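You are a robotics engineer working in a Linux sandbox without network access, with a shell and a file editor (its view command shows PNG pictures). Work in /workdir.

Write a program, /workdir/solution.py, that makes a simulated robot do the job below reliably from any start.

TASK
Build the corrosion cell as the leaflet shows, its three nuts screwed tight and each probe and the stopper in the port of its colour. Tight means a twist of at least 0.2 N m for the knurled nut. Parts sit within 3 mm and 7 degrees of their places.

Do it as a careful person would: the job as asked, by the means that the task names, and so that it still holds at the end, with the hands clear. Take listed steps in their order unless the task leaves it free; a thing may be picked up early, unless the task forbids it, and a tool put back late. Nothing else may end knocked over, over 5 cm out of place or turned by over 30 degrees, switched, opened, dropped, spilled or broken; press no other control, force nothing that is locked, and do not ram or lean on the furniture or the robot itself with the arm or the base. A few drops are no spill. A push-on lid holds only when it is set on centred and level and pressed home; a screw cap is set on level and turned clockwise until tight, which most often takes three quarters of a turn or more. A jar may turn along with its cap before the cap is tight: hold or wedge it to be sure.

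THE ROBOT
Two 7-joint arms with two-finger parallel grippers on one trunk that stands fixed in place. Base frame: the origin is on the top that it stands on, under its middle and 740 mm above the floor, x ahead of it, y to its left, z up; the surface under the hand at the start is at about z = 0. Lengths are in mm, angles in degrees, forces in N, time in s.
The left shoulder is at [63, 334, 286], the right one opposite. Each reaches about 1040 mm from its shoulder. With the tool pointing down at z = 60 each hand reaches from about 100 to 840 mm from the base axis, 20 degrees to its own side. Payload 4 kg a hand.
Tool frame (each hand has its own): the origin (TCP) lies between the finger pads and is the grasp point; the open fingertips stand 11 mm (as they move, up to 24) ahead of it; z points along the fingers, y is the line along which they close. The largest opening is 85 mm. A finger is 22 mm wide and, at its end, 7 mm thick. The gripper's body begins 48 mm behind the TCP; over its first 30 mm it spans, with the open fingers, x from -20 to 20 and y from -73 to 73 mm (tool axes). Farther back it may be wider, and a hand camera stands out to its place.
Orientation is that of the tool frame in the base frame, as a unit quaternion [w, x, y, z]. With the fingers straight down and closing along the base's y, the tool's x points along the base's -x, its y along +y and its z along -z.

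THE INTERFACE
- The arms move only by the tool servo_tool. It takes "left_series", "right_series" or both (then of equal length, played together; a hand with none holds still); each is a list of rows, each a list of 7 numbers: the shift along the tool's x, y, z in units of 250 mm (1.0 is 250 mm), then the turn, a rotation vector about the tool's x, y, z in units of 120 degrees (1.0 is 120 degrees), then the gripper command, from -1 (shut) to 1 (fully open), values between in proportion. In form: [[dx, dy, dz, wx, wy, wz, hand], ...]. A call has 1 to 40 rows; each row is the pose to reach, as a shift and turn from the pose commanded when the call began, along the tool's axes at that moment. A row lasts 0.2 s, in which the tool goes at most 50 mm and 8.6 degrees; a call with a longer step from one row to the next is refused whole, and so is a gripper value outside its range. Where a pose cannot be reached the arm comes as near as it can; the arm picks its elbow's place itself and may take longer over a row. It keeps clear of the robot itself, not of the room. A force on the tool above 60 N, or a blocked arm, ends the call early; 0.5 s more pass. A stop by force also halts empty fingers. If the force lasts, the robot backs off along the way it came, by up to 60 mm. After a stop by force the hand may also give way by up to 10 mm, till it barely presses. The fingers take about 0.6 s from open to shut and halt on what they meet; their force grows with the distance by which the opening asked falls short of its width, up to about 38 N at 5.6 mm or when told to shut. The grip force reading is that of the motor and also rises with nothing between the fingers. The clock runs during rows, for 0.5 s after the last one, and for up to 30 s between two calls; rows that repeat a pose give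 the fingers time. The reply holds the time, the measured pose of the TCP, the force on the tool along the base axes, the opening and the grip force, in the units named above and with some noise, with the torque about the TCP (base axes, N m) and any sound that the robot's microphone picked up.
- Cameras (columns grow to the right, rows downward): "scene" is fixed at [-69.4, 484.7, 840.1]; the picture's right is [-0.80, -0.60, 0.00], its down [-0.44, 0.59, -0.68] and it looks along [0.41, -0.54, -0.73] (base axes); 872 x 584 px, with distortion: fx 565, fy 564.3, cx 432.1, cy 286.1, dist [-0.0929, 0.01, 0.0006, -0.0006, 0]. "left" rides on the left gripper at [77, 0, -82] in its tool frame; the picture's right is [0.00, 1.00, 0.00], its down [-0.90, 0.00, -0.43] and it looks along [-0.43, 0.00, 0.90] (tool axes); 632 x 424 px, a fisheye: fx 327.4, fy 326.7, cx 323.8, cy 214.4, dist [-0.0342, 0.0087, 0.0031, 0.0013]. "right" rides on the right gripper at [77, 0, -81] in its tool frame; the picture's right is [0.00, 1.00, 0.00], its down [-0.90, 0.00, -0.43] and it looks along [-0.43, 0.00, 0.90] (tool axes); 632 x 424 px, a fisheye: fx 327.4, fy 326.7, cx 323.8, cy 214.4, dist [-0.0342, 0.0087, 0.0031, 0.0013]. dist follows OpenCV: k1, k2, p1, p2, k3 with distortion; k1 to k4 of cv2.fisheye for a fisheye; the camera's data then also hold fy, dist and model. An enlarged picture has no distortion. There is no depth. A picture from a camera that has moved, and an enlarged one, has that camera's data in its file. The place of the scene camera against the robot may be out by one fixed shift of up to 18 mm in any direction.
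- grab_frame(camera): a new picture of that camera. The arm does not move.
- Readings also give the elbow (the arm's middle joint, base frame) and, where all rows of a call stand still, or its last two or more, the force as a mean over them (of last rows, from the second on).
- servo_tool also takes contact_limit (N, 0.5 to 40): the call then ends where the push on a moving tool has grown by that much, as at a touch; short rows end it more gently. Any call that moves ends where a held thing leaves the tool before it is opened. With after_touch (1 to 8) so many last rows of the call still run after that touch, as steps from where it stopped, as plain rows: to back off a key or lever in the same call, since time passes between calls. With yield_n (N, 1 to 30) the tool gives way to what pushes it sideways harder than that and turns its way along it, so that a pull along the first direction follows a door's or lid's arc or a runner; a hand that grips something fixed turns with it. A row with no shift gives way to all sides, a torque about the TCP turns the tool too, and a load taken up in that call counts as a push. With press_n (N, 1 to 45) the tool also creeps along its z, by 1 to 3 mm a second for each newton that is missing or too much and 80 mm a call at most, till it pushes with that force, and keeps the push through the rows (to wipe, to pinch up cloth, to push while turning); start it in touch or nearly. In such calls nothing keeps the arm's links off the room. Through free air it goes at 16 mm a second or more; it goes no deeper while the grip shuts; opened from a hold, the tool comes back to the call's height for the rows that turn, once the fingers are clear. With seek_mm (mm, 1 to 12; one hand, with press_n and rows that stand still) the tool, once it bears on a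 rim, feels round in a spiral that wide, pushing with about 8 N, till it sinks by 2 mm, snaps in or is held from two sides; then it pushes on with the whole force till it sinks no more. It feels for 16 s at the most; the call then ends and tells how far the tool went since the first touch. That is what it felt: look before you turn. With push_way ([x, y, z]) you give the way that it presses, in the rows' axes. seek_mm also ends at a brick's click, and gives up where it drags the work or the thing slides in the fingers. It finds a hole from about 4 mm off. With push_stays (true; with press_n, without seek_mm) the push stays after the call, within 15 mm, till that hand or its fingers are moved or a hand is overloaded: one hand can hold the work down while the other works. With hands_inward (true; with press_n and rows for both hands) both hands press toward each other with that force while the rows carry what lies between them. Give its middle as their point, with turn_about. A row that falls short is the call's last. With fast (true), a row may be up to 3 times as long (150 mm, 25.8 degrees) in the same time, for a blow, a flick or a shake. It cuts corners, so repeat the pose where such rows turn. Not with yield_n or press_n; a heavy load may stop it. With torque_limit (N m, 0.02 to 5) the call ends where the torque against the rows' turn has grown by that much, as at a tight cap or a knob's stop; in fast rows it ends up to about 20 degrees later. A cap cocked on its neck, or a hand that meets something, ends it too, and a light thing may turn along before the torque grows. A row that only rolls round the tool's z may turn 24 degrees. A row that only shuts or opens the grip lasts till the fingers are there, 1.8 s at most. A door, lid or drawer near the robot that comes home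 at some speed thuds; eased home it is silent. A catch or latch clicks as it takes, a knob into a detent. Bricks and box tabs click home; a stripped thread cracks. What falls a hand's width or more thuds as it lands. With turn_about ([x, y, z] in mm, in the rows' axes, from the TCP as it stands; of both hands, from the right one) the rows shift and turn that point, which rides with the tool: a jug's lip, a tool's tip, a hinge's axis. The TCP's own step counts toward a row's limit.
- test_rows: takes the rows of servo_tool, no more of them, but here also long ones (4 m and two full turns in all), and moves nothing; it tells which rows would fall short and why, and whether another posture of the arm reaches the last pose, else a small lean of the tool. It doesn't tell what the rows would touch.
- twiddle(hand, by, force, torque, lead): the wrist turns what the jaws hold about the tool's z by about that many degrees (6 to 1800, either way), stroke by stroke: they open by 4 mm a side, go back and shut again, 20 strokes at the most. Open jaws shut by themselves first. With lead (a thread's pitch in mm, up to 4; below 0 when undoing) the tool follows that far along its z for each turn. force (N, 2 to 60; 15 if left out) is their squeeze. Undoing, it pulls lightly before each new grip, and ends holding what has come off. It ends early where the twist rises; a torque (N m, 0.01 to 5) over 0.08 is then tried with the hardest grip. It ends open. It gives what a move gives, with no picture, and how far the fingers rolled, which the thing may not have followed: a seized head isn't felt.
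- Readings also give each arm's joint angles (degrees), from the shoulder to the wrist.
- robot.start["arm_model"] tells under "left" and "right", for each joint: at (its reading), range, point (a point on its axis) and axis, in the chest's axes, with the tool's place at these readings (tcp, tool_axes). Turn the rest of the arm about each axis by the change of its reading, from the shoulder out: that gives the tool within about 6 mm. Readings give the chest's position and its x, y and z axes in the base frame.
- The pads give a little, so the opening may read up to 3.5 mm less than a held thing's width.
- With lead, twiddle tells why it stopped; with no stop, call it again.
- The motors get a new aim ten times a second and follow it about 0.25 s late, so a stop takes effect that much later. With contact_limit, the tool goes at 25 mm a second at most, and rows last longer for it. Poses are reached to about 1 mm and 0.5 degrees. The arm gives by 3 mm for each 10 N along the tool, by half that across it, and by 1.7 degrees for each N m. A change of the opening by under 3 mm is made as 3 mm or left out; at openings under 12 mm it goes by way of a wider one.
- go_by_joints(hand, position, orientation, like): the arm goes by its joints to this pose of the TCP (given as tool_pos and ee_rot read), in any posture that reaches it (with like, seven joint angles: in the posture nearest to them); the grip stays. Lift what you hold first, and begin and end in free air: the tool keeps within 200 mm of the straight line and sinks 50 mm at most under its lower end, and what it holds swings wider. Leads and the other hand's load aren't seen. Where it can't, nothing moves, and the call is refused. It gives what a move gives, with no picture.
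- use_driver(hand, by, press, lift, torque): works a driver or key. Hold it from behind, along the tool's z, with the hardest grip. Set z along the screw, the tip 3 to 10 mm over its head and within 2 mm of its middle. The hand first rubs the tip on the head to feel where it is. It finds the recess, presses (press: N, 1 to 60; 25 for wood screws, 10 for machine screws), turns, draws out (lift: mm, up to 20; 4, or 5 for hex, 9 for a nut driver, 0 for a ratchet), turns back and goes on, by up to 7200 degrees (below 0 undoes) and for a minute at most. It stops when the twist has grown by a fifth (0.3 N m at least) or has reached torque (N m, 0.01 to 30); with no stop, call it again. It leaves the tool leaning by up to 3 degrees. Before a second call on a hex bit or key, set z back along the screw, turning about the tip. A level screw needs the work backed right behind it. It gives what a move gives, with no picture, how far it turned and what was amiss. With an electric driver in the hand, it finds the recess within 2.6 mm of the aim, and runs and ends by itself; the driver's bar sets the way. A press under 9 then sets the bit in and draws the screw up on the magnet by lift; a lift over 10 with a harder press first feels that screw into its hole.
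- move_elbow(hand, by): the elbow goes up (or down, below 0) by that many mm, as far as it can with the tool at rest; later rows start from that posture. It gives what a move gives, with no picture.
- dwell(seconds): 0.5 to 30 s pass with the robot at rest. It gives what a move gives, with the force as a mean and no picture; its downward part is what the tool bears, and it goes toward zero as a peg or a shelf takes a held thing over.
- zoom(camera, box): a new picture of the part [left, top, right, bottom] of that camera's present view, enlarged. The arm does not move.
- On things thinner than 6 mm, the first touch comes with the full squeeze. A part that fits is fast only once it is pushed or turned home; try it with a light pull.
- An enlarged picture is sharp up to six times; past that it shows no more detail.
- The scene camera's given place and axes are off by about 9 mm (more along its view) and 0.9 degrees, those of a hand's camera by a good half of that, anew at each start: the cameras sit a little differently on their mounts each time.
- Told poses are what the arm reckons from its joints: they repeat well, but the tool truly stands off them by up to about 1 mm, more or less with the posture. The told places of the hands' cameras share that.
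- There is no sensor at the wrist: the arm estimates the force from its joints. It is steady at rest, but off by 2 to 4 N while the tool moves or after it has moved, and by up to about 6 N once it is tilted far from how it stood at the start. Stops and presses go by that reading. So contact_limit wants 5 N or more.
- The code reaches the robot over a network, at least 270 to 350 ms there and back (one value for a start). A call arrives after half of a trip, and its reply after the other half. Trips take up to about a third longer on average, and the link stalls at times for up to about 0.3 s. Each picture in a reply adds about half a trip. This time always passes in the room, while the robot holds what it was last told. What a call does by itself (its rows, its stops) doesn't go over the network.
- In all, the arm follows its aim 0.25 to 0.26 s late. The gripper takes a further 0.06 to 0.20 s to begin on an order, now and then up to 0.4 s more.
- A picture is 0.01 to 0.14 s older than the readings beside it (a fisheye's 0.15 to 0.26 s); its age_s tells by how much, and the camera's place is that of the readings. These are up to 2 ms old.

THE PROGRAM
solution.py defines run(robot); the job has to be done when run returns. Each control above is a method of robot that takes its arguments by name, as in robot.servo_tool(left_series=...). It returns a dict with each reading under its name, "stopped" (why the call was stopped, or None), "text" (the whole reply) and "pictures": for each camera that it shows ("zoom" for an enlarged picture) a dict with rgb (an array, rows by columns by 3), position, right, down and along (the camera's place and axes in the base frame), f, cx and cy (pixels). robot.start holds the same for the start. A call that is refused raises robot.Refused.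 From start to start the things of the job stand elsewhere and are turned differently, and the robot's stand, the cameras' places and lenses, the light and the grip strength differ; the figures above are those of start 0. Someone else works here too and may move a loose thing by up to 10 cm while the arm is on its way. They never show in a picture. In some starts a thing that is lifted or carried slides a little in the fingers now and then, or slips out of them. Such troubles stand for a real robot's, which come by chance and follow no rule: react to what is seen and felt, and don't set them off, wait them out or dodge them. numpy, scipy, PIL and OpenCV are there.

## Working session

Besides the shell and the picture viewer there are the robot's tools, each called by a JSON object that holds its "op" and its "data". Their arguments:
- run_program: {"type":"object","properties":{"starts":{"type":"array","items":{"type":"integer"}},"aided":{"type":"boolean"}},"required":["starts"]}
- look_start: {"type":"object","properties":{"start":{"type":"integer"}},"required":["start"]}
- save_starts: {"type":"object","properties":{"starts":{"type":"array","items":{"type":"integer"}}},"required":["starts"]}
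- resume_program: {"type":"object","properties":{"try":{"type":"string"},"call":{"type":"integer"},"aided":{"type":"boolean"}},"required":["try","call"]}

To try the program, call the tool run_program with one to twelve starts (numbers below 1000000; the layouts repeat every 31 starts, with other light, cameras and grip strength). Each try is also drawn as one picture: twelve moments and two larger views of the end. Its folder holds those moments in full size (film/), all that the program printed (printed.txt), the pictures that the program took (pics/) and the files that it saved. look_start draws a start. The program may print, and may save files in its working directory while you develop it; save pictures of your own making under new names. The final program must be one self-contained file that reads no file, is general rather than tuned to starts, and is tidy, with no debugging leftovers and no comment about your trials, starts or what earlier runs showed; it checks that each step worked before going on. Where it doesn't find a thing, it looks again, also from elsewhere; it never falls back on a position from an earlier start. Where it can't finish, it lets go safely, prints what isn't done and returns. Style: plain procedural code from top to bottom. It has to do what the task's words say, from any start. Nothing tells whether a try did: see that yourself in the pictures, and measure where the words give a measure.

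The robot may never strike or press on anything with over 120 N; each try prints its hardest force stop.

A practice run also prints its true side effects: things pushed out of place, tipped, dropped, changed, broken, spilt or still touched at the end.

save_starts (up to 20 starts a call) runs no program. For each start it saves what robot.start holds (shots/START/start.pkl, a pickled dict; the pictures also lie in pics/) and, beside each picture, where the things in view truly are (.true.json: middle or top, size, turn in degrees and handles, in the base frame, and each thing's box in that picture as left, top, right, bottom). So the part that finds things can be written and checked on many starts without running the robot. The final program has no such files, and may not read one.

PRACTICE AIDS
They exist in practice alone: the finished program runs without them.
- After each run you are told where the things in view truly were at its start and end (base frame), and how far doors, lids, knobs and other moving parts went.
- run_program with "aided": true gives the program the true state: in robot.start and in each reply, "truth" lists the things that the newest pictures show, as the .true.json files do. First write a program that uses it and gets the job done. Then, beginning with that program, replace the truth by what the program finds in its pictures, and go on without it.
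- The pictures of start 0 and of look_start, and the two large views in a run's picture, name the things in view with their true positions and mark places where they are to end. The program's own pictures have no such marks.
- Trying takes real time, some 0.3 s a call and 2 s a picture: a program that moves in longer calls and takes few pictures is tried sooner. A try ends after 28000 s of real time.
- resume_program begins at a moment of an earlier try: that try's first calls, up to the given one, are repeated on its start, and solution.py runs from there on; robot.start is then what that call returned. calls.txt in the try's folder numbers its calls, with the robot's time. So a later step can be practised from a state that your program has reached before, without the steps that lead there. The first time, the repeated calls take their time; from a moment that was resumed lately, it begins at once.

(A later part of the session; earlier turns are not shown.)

```bash
cd /workdir && wc -l src/*.py && cat build.sh
```

```text
  204 src/p0_head.py
  169 src/p1_motion.py
  329 src/p2_plan.py
  324 src/p3_camera.py
  386 src/p4_find.py
  395 src/p5_task.py
 1807 total
#!/bin/bash
# build.sh dev | final
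cd /workdir
python3 - "$1" <<'PY'
import sys,re
parts=[open('src/'+f).read().strip('\n') for f in ('p0_head.py','p1_motion.py','p2_plan.py','p3_camera.py','p4_find.py','p5_task.py')]
s='\n\n\n'.join(parts)+'\n'
if sys.argv[1]=='final': s=''.join(l for l in s.splitlines(True) if not re.match(r'\s*(note|peek)\(',l))
else: s+=open('dev/log.py').read()
open('solution.py','w').write(s)
PY
python3 -c "import ast;ast.parse(open('/workdir/solution.py').read())"; python3 -m pyflakes solution.py 2>/dev/null | head; wc -l solution.py
```

```bash
cd /workdir && cat src/p0_head.py src/p1_motion.py
```

```text
"""Builds the corrosion cell: disc, cap, tube, lid, three nuts, then the probes and the stopper.

Lengths are in mm and angles in degrees, in the base frame unless noted. A hand's heading is the
bearing of its camera side; its lean tips the wrist toward that side. A thing's place is the middle
of its foot (for a probe, of the foot of its handle).
"""
import itertools
import math
from types import SimpleNamespace

import cv2
import numpy as np
from scipy import ndimage
from scipy.optimize import least_squares
from scipy.spatial import ConvexHull
from scipy.spatial.transform import Rotation

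# The robot.
HANDS = ("left", "right")
SIDE = {"left": 1, "right": -1}
SHOULDER = {"left": np.array([60.0, 330.0, 286.0]), "right": np.array([60.0, -330.0, 286.0])}
UPPER_ARM, FOREARM, WRIST_TO_TCP = 420.8, 314.3, 309.4
CAMERA_PLACE = np.array([77.0, 0.0, -81.7])
CAMERA_AXES = Rotation.from_matrix([[0, -0.9026, -0.4305], [1, 0, 0], [0, -0.4305, 0.9026]]).as_matrix()
UP = np.array([0.0, 0.0, 1.0])
TRAVEL_HEIGHT, HOVER = 330.0, 120.0
NUDGES = ((0, 0), (0, 0), (1.5, 0), (-1.5, 0), (0, 1.5), (0, -1.5), (3, 0), (-3, 0))
HEADINGS = np.arange(-180.0, 180.0, 10.0)
LEANS, TIPPING_LEANS = (0, 8, -8, 15, -15, 25, -25, 35, -35, 45, -45, -55), range(-75, 50, 5)
SKEWS = {"tube": (90,), "probe": (0, 20, -20, 40, -40), "cap": (90, 30, -30, 60, -60), "nut": (90, 30, -30, 60, -60)}
SWEEPS = ((340, 0), (260, 60), (480, -60))
MAP_STEP = 3.0
MAP_X, MAP_Y = np.arange(-150.0, 750.0, MAP_STEP), np.arange(-675.0, 720.0, MAP_STEP)

# The kit. width: between the pads; gap: from the foot up to the fingertips; wall: from the axis to the grip;
# slant: the most that the fingers may stand off the axis; lies: the tilts at which it rests and can be told apart.
SHAPES = {
    "disc": SimpleNamespace(radius=19.65, height=14.0, width=40.0, gap=5.0, wall=0.0, slant=55, lies=(0,)),
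    "cap": SimpleNamespace(radius=25.8, height=12.0, width=51.5, gap=3.0, wall=0.0, slant=180, lies=(0, 90, 180)),
    "tube": SimpleNamespace(radius=55.2, height=80.0, width=5.0, gap=56.0, wall=52.6, slant=37, lies=(0, 90)),
    "lid": SimpleNamespace(radius=83.4, height=30.0, width=27.3, gap=14.0, wall=0.0, slant=55, lies=(0,)),
    "nut": SimpleNamespace(radius=12.9, height=16.0, width=26.5, gap=3.0, wall=0.0, slant=180, lies=(0, 90, 180)),
    "probe": SimpleNamespace(radius=8.15, height=26.0, width=16.8, gap=5.0, wall=0.0, slant=100, lies=(0, 90)),
}
SEAT_HEIGHT = {"disc": 14.0, "cap": 19.0, "tube": 14.0, "lid": 94.0, "nut": 110.0}
ENTRY = {"disc": 4.0, "cap": 9.0, "tube": 12.0, "lid": 27.0, "nut": 11.0}
PITCH, THREAD, TIGHT = 1.0, 6.0, 0.2
PLATE_HALF, PLATE_TOP, RING_RADIUS, RING_TOP = 85.0, 14.0, 24.7, 17.3
STUD_RADIUS, STUD_BEARINGS, STUD_TOP = 68.5, (90.0, 200.0, 340.0), 121.0
LID_THICKNESS, LID_FLAT, BOSS_RADIUS, PORT_RADIUS = 10.0, 65.8, 13.5, 35.9
PAINT_RADIUS, PAINT_RISE, STUD_HOLE, TUBE_BORE = 12.3, 1.7, 3.4, 50.1
HUB_RADIUS, HUB_HEIGHT, ROD_RADIUS = 6.5, 5.0, 3.3
BORES = {"cap": 11.9, "nut": 3.0}
RECESSES = {"cap": ((21.1, 0.0), (11.9, 10.0)), "nut": ((3.4, 0.0),)}  # The rings seen from below: radius and height.
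HOLDER_HALF, HOLDER_TOP = (82.0, 50.3), 100.0
LEAFLET_HALF, LEAFLET_DEPTH, LEAFLET_TOP = 210.0, 145.0, 264.0
FIXTURES = ("leaflet", "base", "holder")
NUTS = ("first nut", "second nut", "third nut")
# In the leaflet's order: colour, length of rod under the handle, bearing of the port on the lid (None: the boss).
PROBES = {
    "reference electrode": ("blue", 86.0, None),
    "first graphite electrode": ("red", 62.0, 18.0),
    "second graphite electrode": ("red", 62.0, 162.0),
    "port stopper": ("black", 16.0, 306.0),
    "temperature probe": ("yellow", 54.0, 234.0),
    "gas tube": ("green", 70.0, 90.0),
}

# Colours against the table's: middle and spread of log brightness, log red over green and log blue over green.
COLOURS = {
    "plate": ((-0.66, 0.03, 0.01), (0.22, 0.04, 0.04)),
    "grey": ((-0.33, 0.01, 0.03), (0.1, 0.03, 0.03)),
    "white": ((0.45, 0.02, -0.02), (0.15, 0.04, 0.04)),
    "cream": ((0.03, 0.04, -0.06), (0.25, 0.025, 0.02)),
    "teal": ((-0.2, -0.11, 0.02), (0.25, 0.04, 0.035)),
    "brass": ((0.0, 0.2, -0.62), (0.7, 0.15, 0.2)),
    "orange": ((-0.16, 0.66, -0.87), (0.5, 0.14, 0.25)),
    "red": ((-0.6, 1.1, -0.15), (0.6, 0.35, 0.2)),
    "green": ((-0.8, -0.73, -0.64), (0.6, 0.28, 0.2)),
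    "yellow": ((-0.2, 0.24, -1.3), (0.6, 0.12, 0.35)),
    "blue": ((-0.5, -0.38, 0.54), (0.6, 0.22, 0.18)),
    "black": ((-1.25, 0.04, 0.0), (0.35, 0.08, 0.08)),
}
PAINTS = {"disc": "edge", "cap": "orange", "tube": "teal", "lid": "white", "nut": "brass"}
# The share of a thing's edges that a picture must bear out.
LEAST_SUPPORT = {"base": 0.55, "holder": 0.4, "leaflet": 0.3, "lid": 0.45, "tube": 0.2, "disc": 0.42, "cap": 0.5, "nut": 0.47, "probe": 0.4}
UPENDED_BONUS = {"cap": -0.05, "nut": 0.12}  # A nut on its head still shows most of an upright one's edges.

state = SimpleNamespace()


class Unfinished(Exception):
    """The job cannot go on."""


# ---------------------------------------------------------------- geometry

def turn(axis, degrees):
    return cv2.Rodrigues(np.asarray(axis, float) * math.radians(degrees))[0]


def rotvec(R):
    return Rotation.from_matrix(R).as_rotvec(degrees=True)


def wrap(degrees):
    return (degrees + 180.0) % 360.0 - 180.0


def bearing(v):
    return math.degrees(math.atan2(v[1], v[0]))


def spoke(degrees):
    """Level unit vectors at these bearings."""
    a = np.radians(degrees)
    return np.stack([np.cos(a), np.sin(a), np.zeros_like(a)], -1)


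def apart(a, b):
    """Distance as seen from above."""
    return math.hypot(a[0] - b[0], a[1] - b[1])


def level_with(p, z):
    return np.array([p[0], p[1], z], float)


def circle(radius, z, count):
    return radius * spoke(np.arange(count) * 360.0 / count) + z * UP


def drum(radius, low, high, count):
    return np.vstack([circle(radius, low, count), circle(radius, high, count)])


def lid_rim(z, count):
    return np.maximum(circle(SHAPES["lid"].radius, z, count), [-math.inf, -LID_FLAT, -math.inf])


def grid(xs, ys, zs):
    return np.stack(np.meshgrid(xs, ys, zs, indexing="ij"), -1).reshape(-1, 3).astype(float)


def new_thing(name, at, yaw=0.0):
    kind = "nut" if name in NUTS else "probe" if name in PROBES else name
    return SimpleNamespace(name=name, kind=kind, at=np.array(at, float), axes=turn(UP, yaw), in_port=False)


def copy_of(thing):
    return SimpleNamespace(**vars(thing))


def yaw_of(thing):
    return bearing(thing.axes[:, 0])


def tilt_of(thing):
    return math.degrees(math.acos(np.clip(thing.axes[2, 2], -1, 1)))


def lie_of(thing):
    """0 for a thing that stands about upright, 180 for one on its head, else 90."""
    return 0 if tilt_of(thing) < 20 else 180 if tilt_of(thing) > 160 else 90


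def righting(axis):
    """The small turn that sets an axis straight up, level or straight down, whichever is nearest."""
    nearest = max((UP, -UP, spoke(bearing(axis))), key=lambda way: way @ axis)
    return turn(np.cross(axis, nearest), math.degrees(1))


def on(thing, points):
    """Points given in a thing's own frame, in the base frame."""
    return thing.at + np.asarray(points, float) @ thing.axes.T


def middle_of(thing):
    return on(thing, SHAPES[thing.kind].height / 2 * UP)


def rod_of(name):
    return PROBES[name][1] if name in PROBES else 0.0


def underside(thing, up=UP):
    """How far down a round thing reaches, but for its rod."""
    shape, cosine = SHAPES[thing.kind], np.clip(thing.axes[:, 2] @ up, -1, 1)
    return thing.at @ up + min(0.0, shape.height * cosine) - shape.radius * math.sqrt(1 - cosine ** 2)


def laid(name, place, tilt, toward=0.0, yaw=None):
    """A thing that rests on a place, with its top tilted toward a bearing."""
    thing = new_thing(name, place, toward if yaw is None else yaw)
    if tilt:
        thing.axes = turn(spoke(toward + 90), tilt) @ thing.axes
        thing.at = thing.at + place - level_with(middle_of(thing), underside(thing))
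    return thing


def upended(thing):
    other = copy_of(thing)
    other.at, other.axes = on(thing, SHAPES[thing.kind].height * UP), thing.axes @ turn([0, 1, 0], 180)
    return other
# ---------------------------------------------------------------- moving the arms

def tool_axes(heading, lean=0.0):
    return turn(UP, heading) @ np.diag([1.0, -1.0, -1.0]) @ turn([0, 1, 0], -lean)


def heading_of(R):
    return bearing(R[:, 1]) + 90.0


def fingertip(width):
    """How far the fingertips stand ahead of the TCP at this opening."""
    return math.sqrt(57.5 ** 2 - (width / 2 - 5.5) ** 2) - 33.0


def wrist_of(hand, p, R):
    """From the shoulder to the wrist, with the tool in that pose."""
    return p - WRIST_TO_TCP * R[:, 2] - SHOULDER[hand]


def twist_of(hand, p, R):
    """The hand's heading against the way in which its arm points."""
    return wrap(heading_of(R) - bearing(wrist_of(hand, p, R)))


def posture(hand, p, R):
    """Joint angles that put the tool there with the elbow up."""
    wrist = wrist_of(hand, p, R)
    d, azimuth = np.linalg.norm(wrist), bearing(wrist)
    a, b = UPPER_ARM, FOREARM
    elbow = math.degrees(math.acos(np.clip((d * d - a * a - b * b) / (2 * a * b), -1, 1)))
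    pitch = math.degrees(math.acos(wrist[2] / d) - math.acos(np.clip((a * a + d * d - b * b) / (2 * a * d), -1, 1)))
    M = (turn(UP, azimuth) @ turn([0, 1, 0], pitch + elbow)).T @ R @ turn(UP, 180)
    roll = (bearing(M[:, 2]) + 90) % 180 - 90
    M = turn(UP, -roll) @ M
    bend, spin = math.degrees(math.atan2(M[0, 2], M[2, 2])), math.degrees(math.atan2(M[1, 0], M[1, 1]))
    s = SIDE[hand]
    return np.array([-s * azimuth, pitch, 0.0, elbow, s * roll, bend, s * spin])


def ask(method, **arguments):
    reply = getattr(state.robot, method)(**arguments)
    if "clock" in reply:
        state.now = reply
    return reply


def tool_pose(hand):
    w, x, y, z = state.now[hand + "_ee_rot"]
    return np.array(state.now[hand + "_tool_pos"], float), Rotation.from_quat([x, y, z, w]).as_matrix()


def track(hand, p, R, sure):
    """Keeps up the estimate of the pose last commanded, from which the next rows count."""
    measured_p, measured_R = tool_pose(hand)
    shift, twist = measured_p - p, rotvec(measured_R @ R.T)
    if not sure or np.linalg.norm(shift) > 1.5 or np.linalg.norm(twist) > 0.8:
        state.aim[hand], state.trust[hand] = (measured_p, measured_R), 1
        return
    n = state.trust[hand] = min(state.trust[hand] + 1, 4)
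    state.aim[hand] = (p + shift / n, turn(twist, 1 / n) @ R)


def rows_to(hand, poses):
    p0, R0 = state.aim[hand]
    return np.array([[*(R0.T @ (p - p0) / 250), *(rotvec(R0.T @ R) / 120), state.grip[hand]] for p, R in poses]).tolist()


def play(hand, poses, **options):
    """Goes through the poses, in calls short enough to turn by less than half a turn."""
    for first in range(0, len(poses), 24):
        chunk = poses[first:first + 24]
        reply = ask("servo_tool", **{hand + "_series": rows_to(hand, chunk)}, **options)
        track(hand, *chunk[-1], sure=not reply["stopped"] and "press_n" not in options)
        if reply["stopped"]:
            break
    return reply


def steps(first, last, step):
    """Poses along the straight line from one pose to another."""
    (p0, R0), (p, R) = first, last
    twist = rotvec(R @ R0.T)
    n = max(1, math.ceil(np.linalg.norm(p - p0) / step), math.ceil(np.linalg.norm(twist) / 7))
    return [(p0 + (p - p0) * k / n, turn(twist, k / n) @ R0) for k in range(1, n + 1)]


def move(hand, p, R=None, step=30.0, **options):
    poses = steps(state.aim[hand], (p, state.aim[hand][1] if R is None else R), step)
    return play(hand, poses + poses[-1:], **options)


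def set_opening(hand, width):
    state.grip[hand] = float(np.clip(width / 42.5 - 1, -1, 1))
    return play(hand, [state.aim[hand]] * 2)


def opening(hand):
    return float(state.now[hand + "_width"])


def around(hand, outward, radius, z, twist=0.0, lean=0.0):
    """A pose in polar terms about the hand's shoulder; outward is the angle away from the other arm."""
    azimuth = outward * SIDE[hand]
    return SHOULDER[hand] * [1, 1, 0] + radius * spoke(azimuth) + z * UP, tool_axes(azimuth + twist, lean)


def swing(hand, p, R):
    """Goes by the joints, which also puts the elbow up again. Both ends must be high in free air."""
    x, y, z, w = Rotation.from_matrix(R).as_quat().tolist()
    try:
        reply = ask("go_by_joints", hand=hand, position=p.tolist(), orientation=[w, x, y, z], like=posture(hand, p, R).tolist())
    except state.robot.Refused:
        return False
    state.trust[hand] = 4
    track(hand, p, R, sure=not reply["stopped"])
    return np.linalg.norm(tool_pose(hand)[0] - p) < 10


def cross(hand, p, R):
    """Swings to a pose; where that is refused, by way of a pose ahead of the shoulder."""
    detours = [around(hand, outward, 380, 400) for outward in (-10, -35, 15)]
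    return swing(hand, p, R) or any(swing(hand, *detour) and swing(hand, p, R) for detour in detours)


def within_reach(hand, p, R):
    """The pose, moved toward or away from the shoulder as far as the arm's length calls for."""
    wrist = wrist_of(hand, p, R)
    radius, (least, most) = math.hypot(wrist[0], wrist[1]), np.sqrt(np.maximum(np.array([260.0, 715.0]) ** 2 - wrist[2] ** 2, 0.0))
    return p + (np.clip(radius, least, most) - radius) * spoke(bearing(wrist)), R


def overhead(hand, p, R):
    """The upright pose at travelling height over a lower one."""
    if p[2] > TRAVEL_HEIGHT - 5:
        return p, R
    return within_reach(hand, level_with(p, TRAVEL_HEIGHT), tool_axes(heading_of(R)))


def rise(hand):
    if state.aim[hand][0][2] < TRAVEL_HEIGHT - 5:
        move(hand, *overhead(hand, *state.aim[hand]), step=40)


def park(hand):
    if not state.parked[hand]:
        rise(hand)
        state.parked[hand] = cross(hand, *around(hand, 40, 350, 420))


def travel(hand, p, R):
    """Takes an empty hand up, over everything on the table and down to the pose. The other arm stands aside."""
    park(HANDS[1 - HANDS.index(hand)])
    rise(hand)
    state.parked[hand] = False
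    top = overhead(hand, p, R)
    if not cross(hand, *top):
        return False
    if p[2] < top[0][2]:
        move(hand, p, R, step=40)
    return np.linalg.norm(tool_pose(hand)[0] - p) < 10


def reaches(hand, p, R):
    """Asks the robot whether a straight line from here ends at that pose."""
    reply = ask("test_rows", **{hand + "_series": rows_to(hand, [(p, R)])})
    return "fall short" not in reply["text"]
```

```bash
cd /workdir && cat src/p2_plan.py
```

```text
# ---------------------------------------------------------------- choosing grips that reach and touch nothing

def beads(points, radius=0.0):
    points = np.asarray(points, float)
    return np.column_stack([points, np.full(len(points), radius)])


def body(thing):
    """A thing's upper surface, as beads: rows of x, y, z and radius."""
    if thing.kind == "base":
        side = np.linspace(-PLATE_HALF, PLATE_HALF, 15)
        studs = [STUD_RADIUS * spoke(a) + z * UP for a in STUD_BEARINGS for z in np.arange(STUD_TOP - 3, 14, -6)]
        parts = [beads(grid(side, side, [PLATE_TOP])), beads(circle(58.5, 22, 60), 3), beads(studs, 3)]
    elif thing.kind == "holder":
        x, y = HOLDER_HALF
        parts = [beads(grid(np.linspace(-x, x, 21), np.linspace(-y, y, 15), [HOLDER_TOP])),
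                 beads(grid(np.linspace(-x, x, 15), [-y, y], [20, 40, 60, 80])),
                 beads(grid([-x, x], np.linspace(-y, y, 11), [20, 40, 60, 80])),
                 beads(grid(np.linspace(-x, x, 21), [-y - 4, y + 4], [4]))]
    elif thing.kind == "leaflet":
        panel = grid(np.linspace(-LEAFLET_HALF, LEAFLET_HALF, 29), np.linspace(0, LEAFLET_DEPTH, 23), [0])
        parts = [beads(panel + np.outer(panel[:, 1], UP) * LEAFLET_TOP / LEAFLET_DEPTH, 2 + 4 * panel[:, 1] / LEAFLET_DEPTH)]
    elif thing.kind == "lid":
        rim = lid_rim(LID_THICKNESS, 60)
        parts = [beads(rim), beads(rim * [0.6, 0.6, 1]), beads(circle(BOSS_RADIUS, SHAPES["lid"].height, 12))]
    else:
        shape = SHAPES[thing.kind]
        top = shape.height + (8 if thing.kind == "probe" else 0)
        parts = [beads(circle(shape.radius, z, int(shape.radius) + 4)) for z in np.arange(top, 0, -20)]
    rows = np.vstack(parts)
    return np.column_stack([on(thing, rows[:, :3]), rows[:, 3]])


def robot_body():
    """The trunk between the arms, and the arms' own columns."""
    pole = np.linspace([0, 0, 105], [-180, 0, 800], 50)
    plate = grid(np.linspace(-118, 76, 21), np.linspace(-32, 32, 7), [88, 112])
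    parts = [beads(pole, 21), beads(plate, 3), beads(grid([0], [0], np.arange(0, 70, 10)), 54)]
    for x, y, z in SHOULDER.values():
        parts += [beads(grid([x], [y], np.arange(0, z, 15)), 51), beads([[x, y, z]], 76)]
    return np.vstack(parts)


def obstacles(without=()):
    return np.vstack([robot_body()] + [body(thing) for name, thing in state.things.items() if name not in without])


def hand_boxes(width):
    """The hand in its own frame, as the low and high corners of boxes."""
    half, tip = width / 2, fingertip(width)
    span = 64 + width / 8
    return np.array([
        [[-11, half, tip - 12], [11, half + 8, tip]],
        [[-11, -half - 8, tip - 12], [11, -half, tip]],
        [[-11, half, tip - 45], [11, half + 13, tip - 12]],
        [[-11, -half - 13, tip - 45], [11, -half, tip - 12]],
        [[-19, 0.7 * half, -60], [19, half + 33, tip - 41]],
        [[-19, -half - 33, -60], [19, -0.7 * half, tip - 41]],
        [[-20, -span, -100], [20, span, -55]],
        [[-38, -42, -330], [38, 42, -82]],
        [[-54, -20, -118], [-30, 20, -82]],
        [[30, -16, -125], [104, 16, -78]],
        [[30, -50, -165], [82, 50, -138]],
    ], float)


def room(boxes, p, R, rows):
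    """The least distance from boxes that ride on the tool to these beads, up to 40 mm."""
    local = (rows[:, :3] - p) @ R
    low, high = boxes[:, 0].min(0), boxes[:, 1].max(0)
    near = (np.abs(local - (low + high) / 2) < (high - low) / 2 + rows[:, 3:] + 40).all(1)
    outside = np.maximum(np.maximum(boxes[:, :1] - local[near], local[near] - boxes[:, 1:]), 0)
    return (np.linalg.norm(outside, axis=2) - rows[near, 3]).min(initial=40.0)


def lowest_points(boxes, p, R):
    return p[2] + np.minimum(boxes[:, 0] * R[2], boxes[:, 1] * R[2]).sum(1)


def clears_table(p, R):
    """Whether all of the hand but the fingers stays well above the table."""
    return lowest_points(hand_boxes(40)[4:], p, R).min() > 18


def clearance(p, R, width, way, rows):
    """The least distance from the hand to these beads as it comes down, and then along way to the pose."""
    boxes = hand_boxes(width)
    rows = rows[rows[:, 2] + rows[:, 3] > lowest_points(boxes, p, R).min() - 1]
    offsets = [back * way for back in (0, 35, 80, HOVER)] + [HOVER * way + up * UP for up in (70, 150)]
    return min(room(boxes, p + offset, R, rows) for offset in offsets)


def strain(hand, p, R):
    """How awkward a pose is for the arm; infinite where it is out of reach."""
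    distance = np.linalg.norm(wrist_of(hand, p, R))
    if not 262 < distance < 700:
        return math.inf
    joints, twist = posture(hand, p, R), twist_of(hand, p, R)
    swing_angle, _, _, _, roll, bend, spin = np.abs(joints)
    if joints[5] < -15:  # The wrist gets there by rolling round, not by bending back.
        roll, spin = 180 - roll, 180 - spin
    if swing_angle > 150 or bend > 110 or roll > 135 or abs(twist) > 165:
        return math.inf
    twist_when_upright = twist + wrap(bearing(wrist_of(hand, p, R)) - bearing(p - SHOULDER[hand]))
    near_limits = 2 * max(0, spin - 140, abs(twist) - 150, abs(twist_when_upright) - 150) + max(0, bend - 95)
    return (spin / 60) ** 2 + (roll / 40) ** 2 + near_limits + max(0, 310 - distance, distance - 630) / 5


def pose_cost(hand, p, R, width, way, rows):
    cost = strain(hand, p, R)
    if math.isinf(cost):
        return cost
    least = clearance(p, R, width, way, rows)
    return math.inf if least < 3 else cost + 60 / least


def new_grip(kind, lean=0.0, tip=0.0, side=1):
    """A way to hold a thing. tip: the change of lean on the way; side: of the tube's axis; play: of the open fingers."""
    return SimpleNamespace(lean=lean, tip=tip, side=side, width=SHAPES[kind].width, play=20.0, makeshift=False)


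def makeshift_grips(thing, lean):
    """Ways to get a lying thing out of a tight place: the pads skew to its axis, or on its rod. along: where on its axis."""
    shape, rod = SHAPES[thing.kind], rod_of(thing.name)
    ways = [(skew, shape.height / 2, np.abs(spoke(skew)) @ [shape.width, shape.height, 0]) for skew in SKEWS.get(thing.kind, ())]
    ways += [(skew, -along, 2 * ROD_RADIUS + 0.4 * abs(skew)) for along in np.arange(rod - 8, 12, -20) for skew in (0, 20, -20)]
    ways += [(90, (shape.height - rod) / 2, shape.height + rod)] if 0 < rod < 30 else []
    return [SimpleNamespace(lean=lean, tip=0.0, side=1, width=float(width), play=11.0, makeshift=True, skew=skew, along=along)
            for skew, along, width in ways]


def grip_pose(thing, heading, grip):
    """Where the tool stands when it holds a thing, the pads clear of what it rests on now and after the tip."""
    shape, R, axis = SHAPES[thing.kind], tool_axes(heading, grip.lean), thing.axes[:, 2]
    gap = 3.0 if thing.kind == "disc" and grip.lean else shape.gap
    pad, on_rod = np.array([11 * R[:, 0], 8 * R[:, 2]]), grip.makeshift and grip.along < 0
    if grip.makeshift:
        pinch = on(thing, grip.along * UP) - (shape.radius - 12) * R[:, 2]
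    else:
        pinch = thing.at + grip.side * shape.wall * R[:, 1] + (gap + np.abs(pad @ axis).sum()) * axis
    for up in (UP, R @ tool_axes(heading, grip.lean + grip.tip)[2]):
        floor = on(thing, -rod_of(thing.name) * UP) @ up - 2 if on_rod else underside(thing, up) + 2.5
        pinch = pinch + max(0.0, floor + np.abs(pad @ up).sum() - pinch @ up) * up
    return pinch - (fingertip(grip.width) - 8) * R[:, 2], R


def way_in(kind, R):
    """Probes are approached and left straight from above, everything else along the fingers."""
    return UP if kind == "probe" else -R[:, 2]


def snags(thing, way, rows):
    """Whether a thing that is drawn off along a slanting way runs into these beads."""
    shape = SHAPES[thing.kind]
    local = (rows[:, :3] - middle_of(thing) - np.outer([30, 60, 90, HOVER], way)[:, None]) @ thing.axes
    inside = (np.hypot(local[..., 0], local[..., 1]) - shape.radius < rows[:, 3] + 3) & (np.abs(local[..., 2]) - shape.height / 2 < rows[:, 3] + 3)
    return way[2] < 0.999 and inside.any()


def pose_costs(hand, thing, poses, width, rows):
    """What speaks against each of these poses of a hand at a thing."""
    p, R = poses[0]
    rows = rows[np.hypot(*(rows[:, :2] - p[:2]).T) < 260 + 2 * SHAPES[thing.kind].wall + 450 * math.hypot(*R[:2, 2])]
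    costs = np.array([pose_cost(hand, p, R, min(width, 85), way_in(thing.kind, R), rows) for p, R in poses])
    return np.array([cost + 40 * (cost < math.inf and snags(thing, way_in(thing.kind, R), rows)) for cost, (_, R) in zip(costs, poses)])


def facings(thing):
    """The headings at which the pads can close across a thing, each set with the thing's tilt toward them."""
    if lie_of(thing) != 90:
        return [(HEADINGS, lie_of(thing))]
    azimuth, tilt = np.array([bearing(thing.axes[:, 2])]), tilt_of(thing)
    return [(azimuth, tilt), (azimuth + 180, -tilt)]


def grips(thing, goal, leans):
    """The ways to take a thing and have it lie as at goal, the plainest first: cost, grip, first and last headings."""
    kind, shape, options = thing.kind, SHAPES[thing.kind], []
    for (firsts, before), (lasts, after), lean in itertools.product(facings(thing), facings(goal), leans):
        tip = wrap(after - before)
        cost = max(abs(lean), abs(lean + tip)) + max(0, tip) / 3 * (kind == "probe")
        if abs(tip) < 120 and abs(wrap(lean - before)) <= shape.slant:
            options += [(cost, new_grip(kind, lean, tip, side), firsts, lasts) for side in ((1, -1) if shape.wall else (1,))]
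        if lie_of(thing) == lie_of(goal) == 90 and abs(tip) < 20 and lean in LEANS:
            options += [(abs(lean) + (20 if grip.skew == 90 else 60), grip, firsts + grip.skew, lasts + grip.skew)
                        for grip in makeshift_grips(thing, lean)]
    return sorted(options, key=lambda option: option[0])


def plan_carry(thing, goal, leans, shunned=()):
    """The cheapest way for one hand to take a thing and set it down at goal, or None."""
    rows, keyed = obstacles([thing.name]), goal.seat and thing.kind == "lid"
    best = None
    for askew, grip, firsts, lasts in grips(thing, goal, leans):
        if cost_of(best) < askew + 12:
            break
        lasts = lasts + (wrap(yaw_of(goal) - yaw_of(thing)) if keyed else 0.0)
        p, R = grip_pose(thing, firsts[0], grip)
        hold, last = (thing.at - p) @ R, tool_axes(lasts[0], grip.lean + grip.tip)
        if not (clears_table(p, R) and clears_table(goal.at - last @ hold, last)):
            continue
        taking = [grip_pose(thing, heading, grip) for heading in firsts]
        for hand in HANDS:
            take = pose_costs(hand, thing, taking, grip.width + grip.play, rows)
            for earlier in shunned:
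                if (earlier.hand, earlier.lean) == (hand, grip.lean):
                    take[np.abs(wrap(firsts - earlier.take)) < 25] += 15
            if np.isinf(take).all():
                continue
            leaving = [(goal.at - R @ hold, R) for R in [tool_axes(heading, grip.lean + grip.tip) for heading in lasts]]
            leave = pose_costs(hand, goal, leaving, grip.width + 12, rows)
            i = np.argmin(take + leave if keyed else take)
            j = i if keyed else np.argmin(leave)
            if askew + take[i] + leave[j] < cost_of(best):
                best = SimpleNamespace(**vars(grip), hand=hand, take=firsts[i], leave=lasts[j], goal=goal, cost=askew + take[i] + leave[j])
    return best


def cost_of(plan):
    return plan.cost if plan else math.inf


def as_goal(thing, seat=False):
    """A goal is the thing as it is to end. Its entry is how far it goes into something on the way there."""
    entry = ENTRY[thing.kind] if seat and thing.kind in ENTRY else 0.0 if lie_of(thing) else rod_of(thing.name)
    return SimpleNamespace(**{**vars(thing), "entry": entry, "seat": seat})


def resting_goals(name, lie=0):
    """Ways to put a thing down on the bare table so that it can be taken again, the roomiest places first."""
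    rows, shape = obstacles([name]), SHAPES[state.things[name].kind]
    rows = rows[rows[:, 2] - rows[:, 3] < 200]
    radius = math.hypot(shape.radius, shape.height / 2 + rod_of(name)) if lie == 90 else shape.radius
    places = []
    for at in grid(np.arange(130, 521, 20), np.arange(-400, 401, 20), [0]):
        free = (np.hypot(*(rows[:, :2] - at[:2]).T) - rows[:, 3]).min() - radius
        on_table = (state.table @ [at[0], at[1], 1]).max() < -radius
        reach = [apart(at, SHOULDER[hand]) for hand in HANDS]
        if free > 15 and on_table and max(reach) < 660 and min(reach) > 200:
            places.append((min(free, 90) - 0.1 * abs(min(reach) - 400), at))
    chosen = []
    for _, at in sorted(places, key=lambda place: -place[0]):
        if all(apart(at, other) > 50 for other in chosen):
            chosen.append(at)
    return [as_goal(laid(name, at, lie, yaw)) for at in chosen[:8] for yaw in (range(0, 360, 45) if lie == 90 else [0])]


def plan_righting(thing, seat, shunned):
    """Plans the next step for a thing that has fallen over: to upright, or to lie where it can be set upright."""
    uprights = [seat] if thing.kind == "probe" else resting_goals(thing.name)[:3]

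    def to_upright(start, shunned=()):
        return min([plan_carry(start, goal, TIPPING_LEANS, shunned) for goal in uprights], key=cost_of, default=None)

    best = to_upright(thing, shunned)
    least = cost_of(best)
    for k, goal in enumerate(resting_goals(thing.name, 90) if lie_of(thing) else ()):
        if least < 100 + 2 * k:
            break
        first = plan_carry(thing, goal, TIPPING_LEANS, shunned)
        onward = min(cost_of(first and to_upright(goal)), 110 if lie_of(thing) == 180 else math.inf)  # Lying, it can still be turned.
        cost = max(cost_of(first), onward) + 25
        if cost < least:
            best, least = first, cost
    if not best and lie_of(thing) == 180:
        best = min([plan_carry(thing, goal, LEANS, shunned) for goal in resting_goals(thing.name, 180)[:2]], key=cost_of, default=None)
    return best


def plan_move(name, seat, shunned):
    """Plans the way to the seat; where no upright grip does it, the way to a resting place on the table."""
    thing = state.things[name]
    if name == "tube" and lie_of(thing) == 90:  # Its two ends are alike.
        plans = [(plan_righting(end, seat, shunned), end) for end in (thing, upended(thing))]
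        best, state.things[name] = min(plans, key=lambda pair: cost_of(pair[0]) + 100 * bool(pair[0] and lie_of(pair[0].goal)))
        return best
    if tilt_of(thing) > 4:
        return plan_righting(thing, seat, shunned)
    if thing.kind == "probe":
        return plan_carry(thing, seat, LEANS[:7], shunned)
    best = plan_carry(thing, seat, (0,), shunned)
    least = cost_of(best)
    for goal in resting_goals(name) if least > 35 else ():
        goal.axes = thing.axes
        onward = plan_carry(goal, seat, (0,))
        first = plan_carry(thing, goal, LEANS, shunned) if cost_of(onward) + 15 < least else None
        if first and max(first.cost - abs(first.lean), onward.cost) + 15 < least:
            best, least = first, max(first.cost - abs(first.lean), onward.cost) + 15
        if least < 45 and not best.goal.seat:
            break
    return best


def plan_stance(name):
    """The hand, the middle heading and the sweep to either side with which a nut on its stud can be turned."""
    grip = new_grip("nut")
    poses, rows = [grip_pose(state.things[name], heading, grip) for heading in HEADINGS], obstacles([name])
    costs = {hand: pose_costs(hand, state.things[name], poses, grip.width + 16, rows) for hand in HANDS}
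    options = []
    for hand in HANDS:
        for tens in (9, 7, 5, 3):
            worst = ndimage.maximum_filter1d(costs[hand], 2 * tens + 1, mode="wrap")
            options.append((worst.min() + 4 * (9 - tens), hand, HEADINGS[np.argmin(worst)], 10.0 * tens))
    cost, hand, heading, sweep = min(options)
    if math.isinf(cost):
        raise Unfinished(f"no hand can turn the {name}")
    return SimpleNamespace(**vars(grip), hand=hand, heading=heading, sweep=sweep)


def overflown(poses, rows):
    """At how many of these poses the tool stands over one of these beads."""
    return sum((np.hypot(*(rows[:, :2] - p[:2]).T) - rows[:, 3]).min() < 35 for p, _ in poses)


def route(hand, first, last, bow=0.0):
    """Poses from one pose to another at its height. The wrist goes straight, but for a bow and the arm's own column."""
    wrists = [wrist_of(hand, *pose) for pose in (first, last)]
    (a0, a1), (r0, r1) = [bearing(wrist) for wrist in wrists], [math.hypot(*wrist[:2]) for wrist in wrists]
    t0, t1 = [twist_of(hand, *pose) for pose in (first, last)]
    lean0, lean1 = [turn(UP, -heading_of(R)) @ R for _, R in (first, last)]
    span, poses = (a1 - a0) / 180, [first]
    for s in np.linspace(0.125, 1, 8):
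        chord = max(np.sinc(span), 0.0) / (np.sinc(span * (1 - s)) * (1 - s) / r0 + np.sinc(span * s) * s / r1)
        radius = r1 if s == 1 else max(chord + bow * math.sin(math.pi * s), min(r0, r1, 230))
        azimuth = a0 + s * (a1 - a0)
        R = turn(UP, azimuth + t0 + s * (t1 - t0)) @ turn(rotvec(lean1 @ lean0.T), s) @ lean0
        p = level_with(SHOULDER[hand] + radius * spoke(azimuth) + WRIST_TO_TCP * R[:, 2], first[0][2])
        poses += steps(poses[-1], within_reach(hand, p, R), 36)
    return poses[1:]
```

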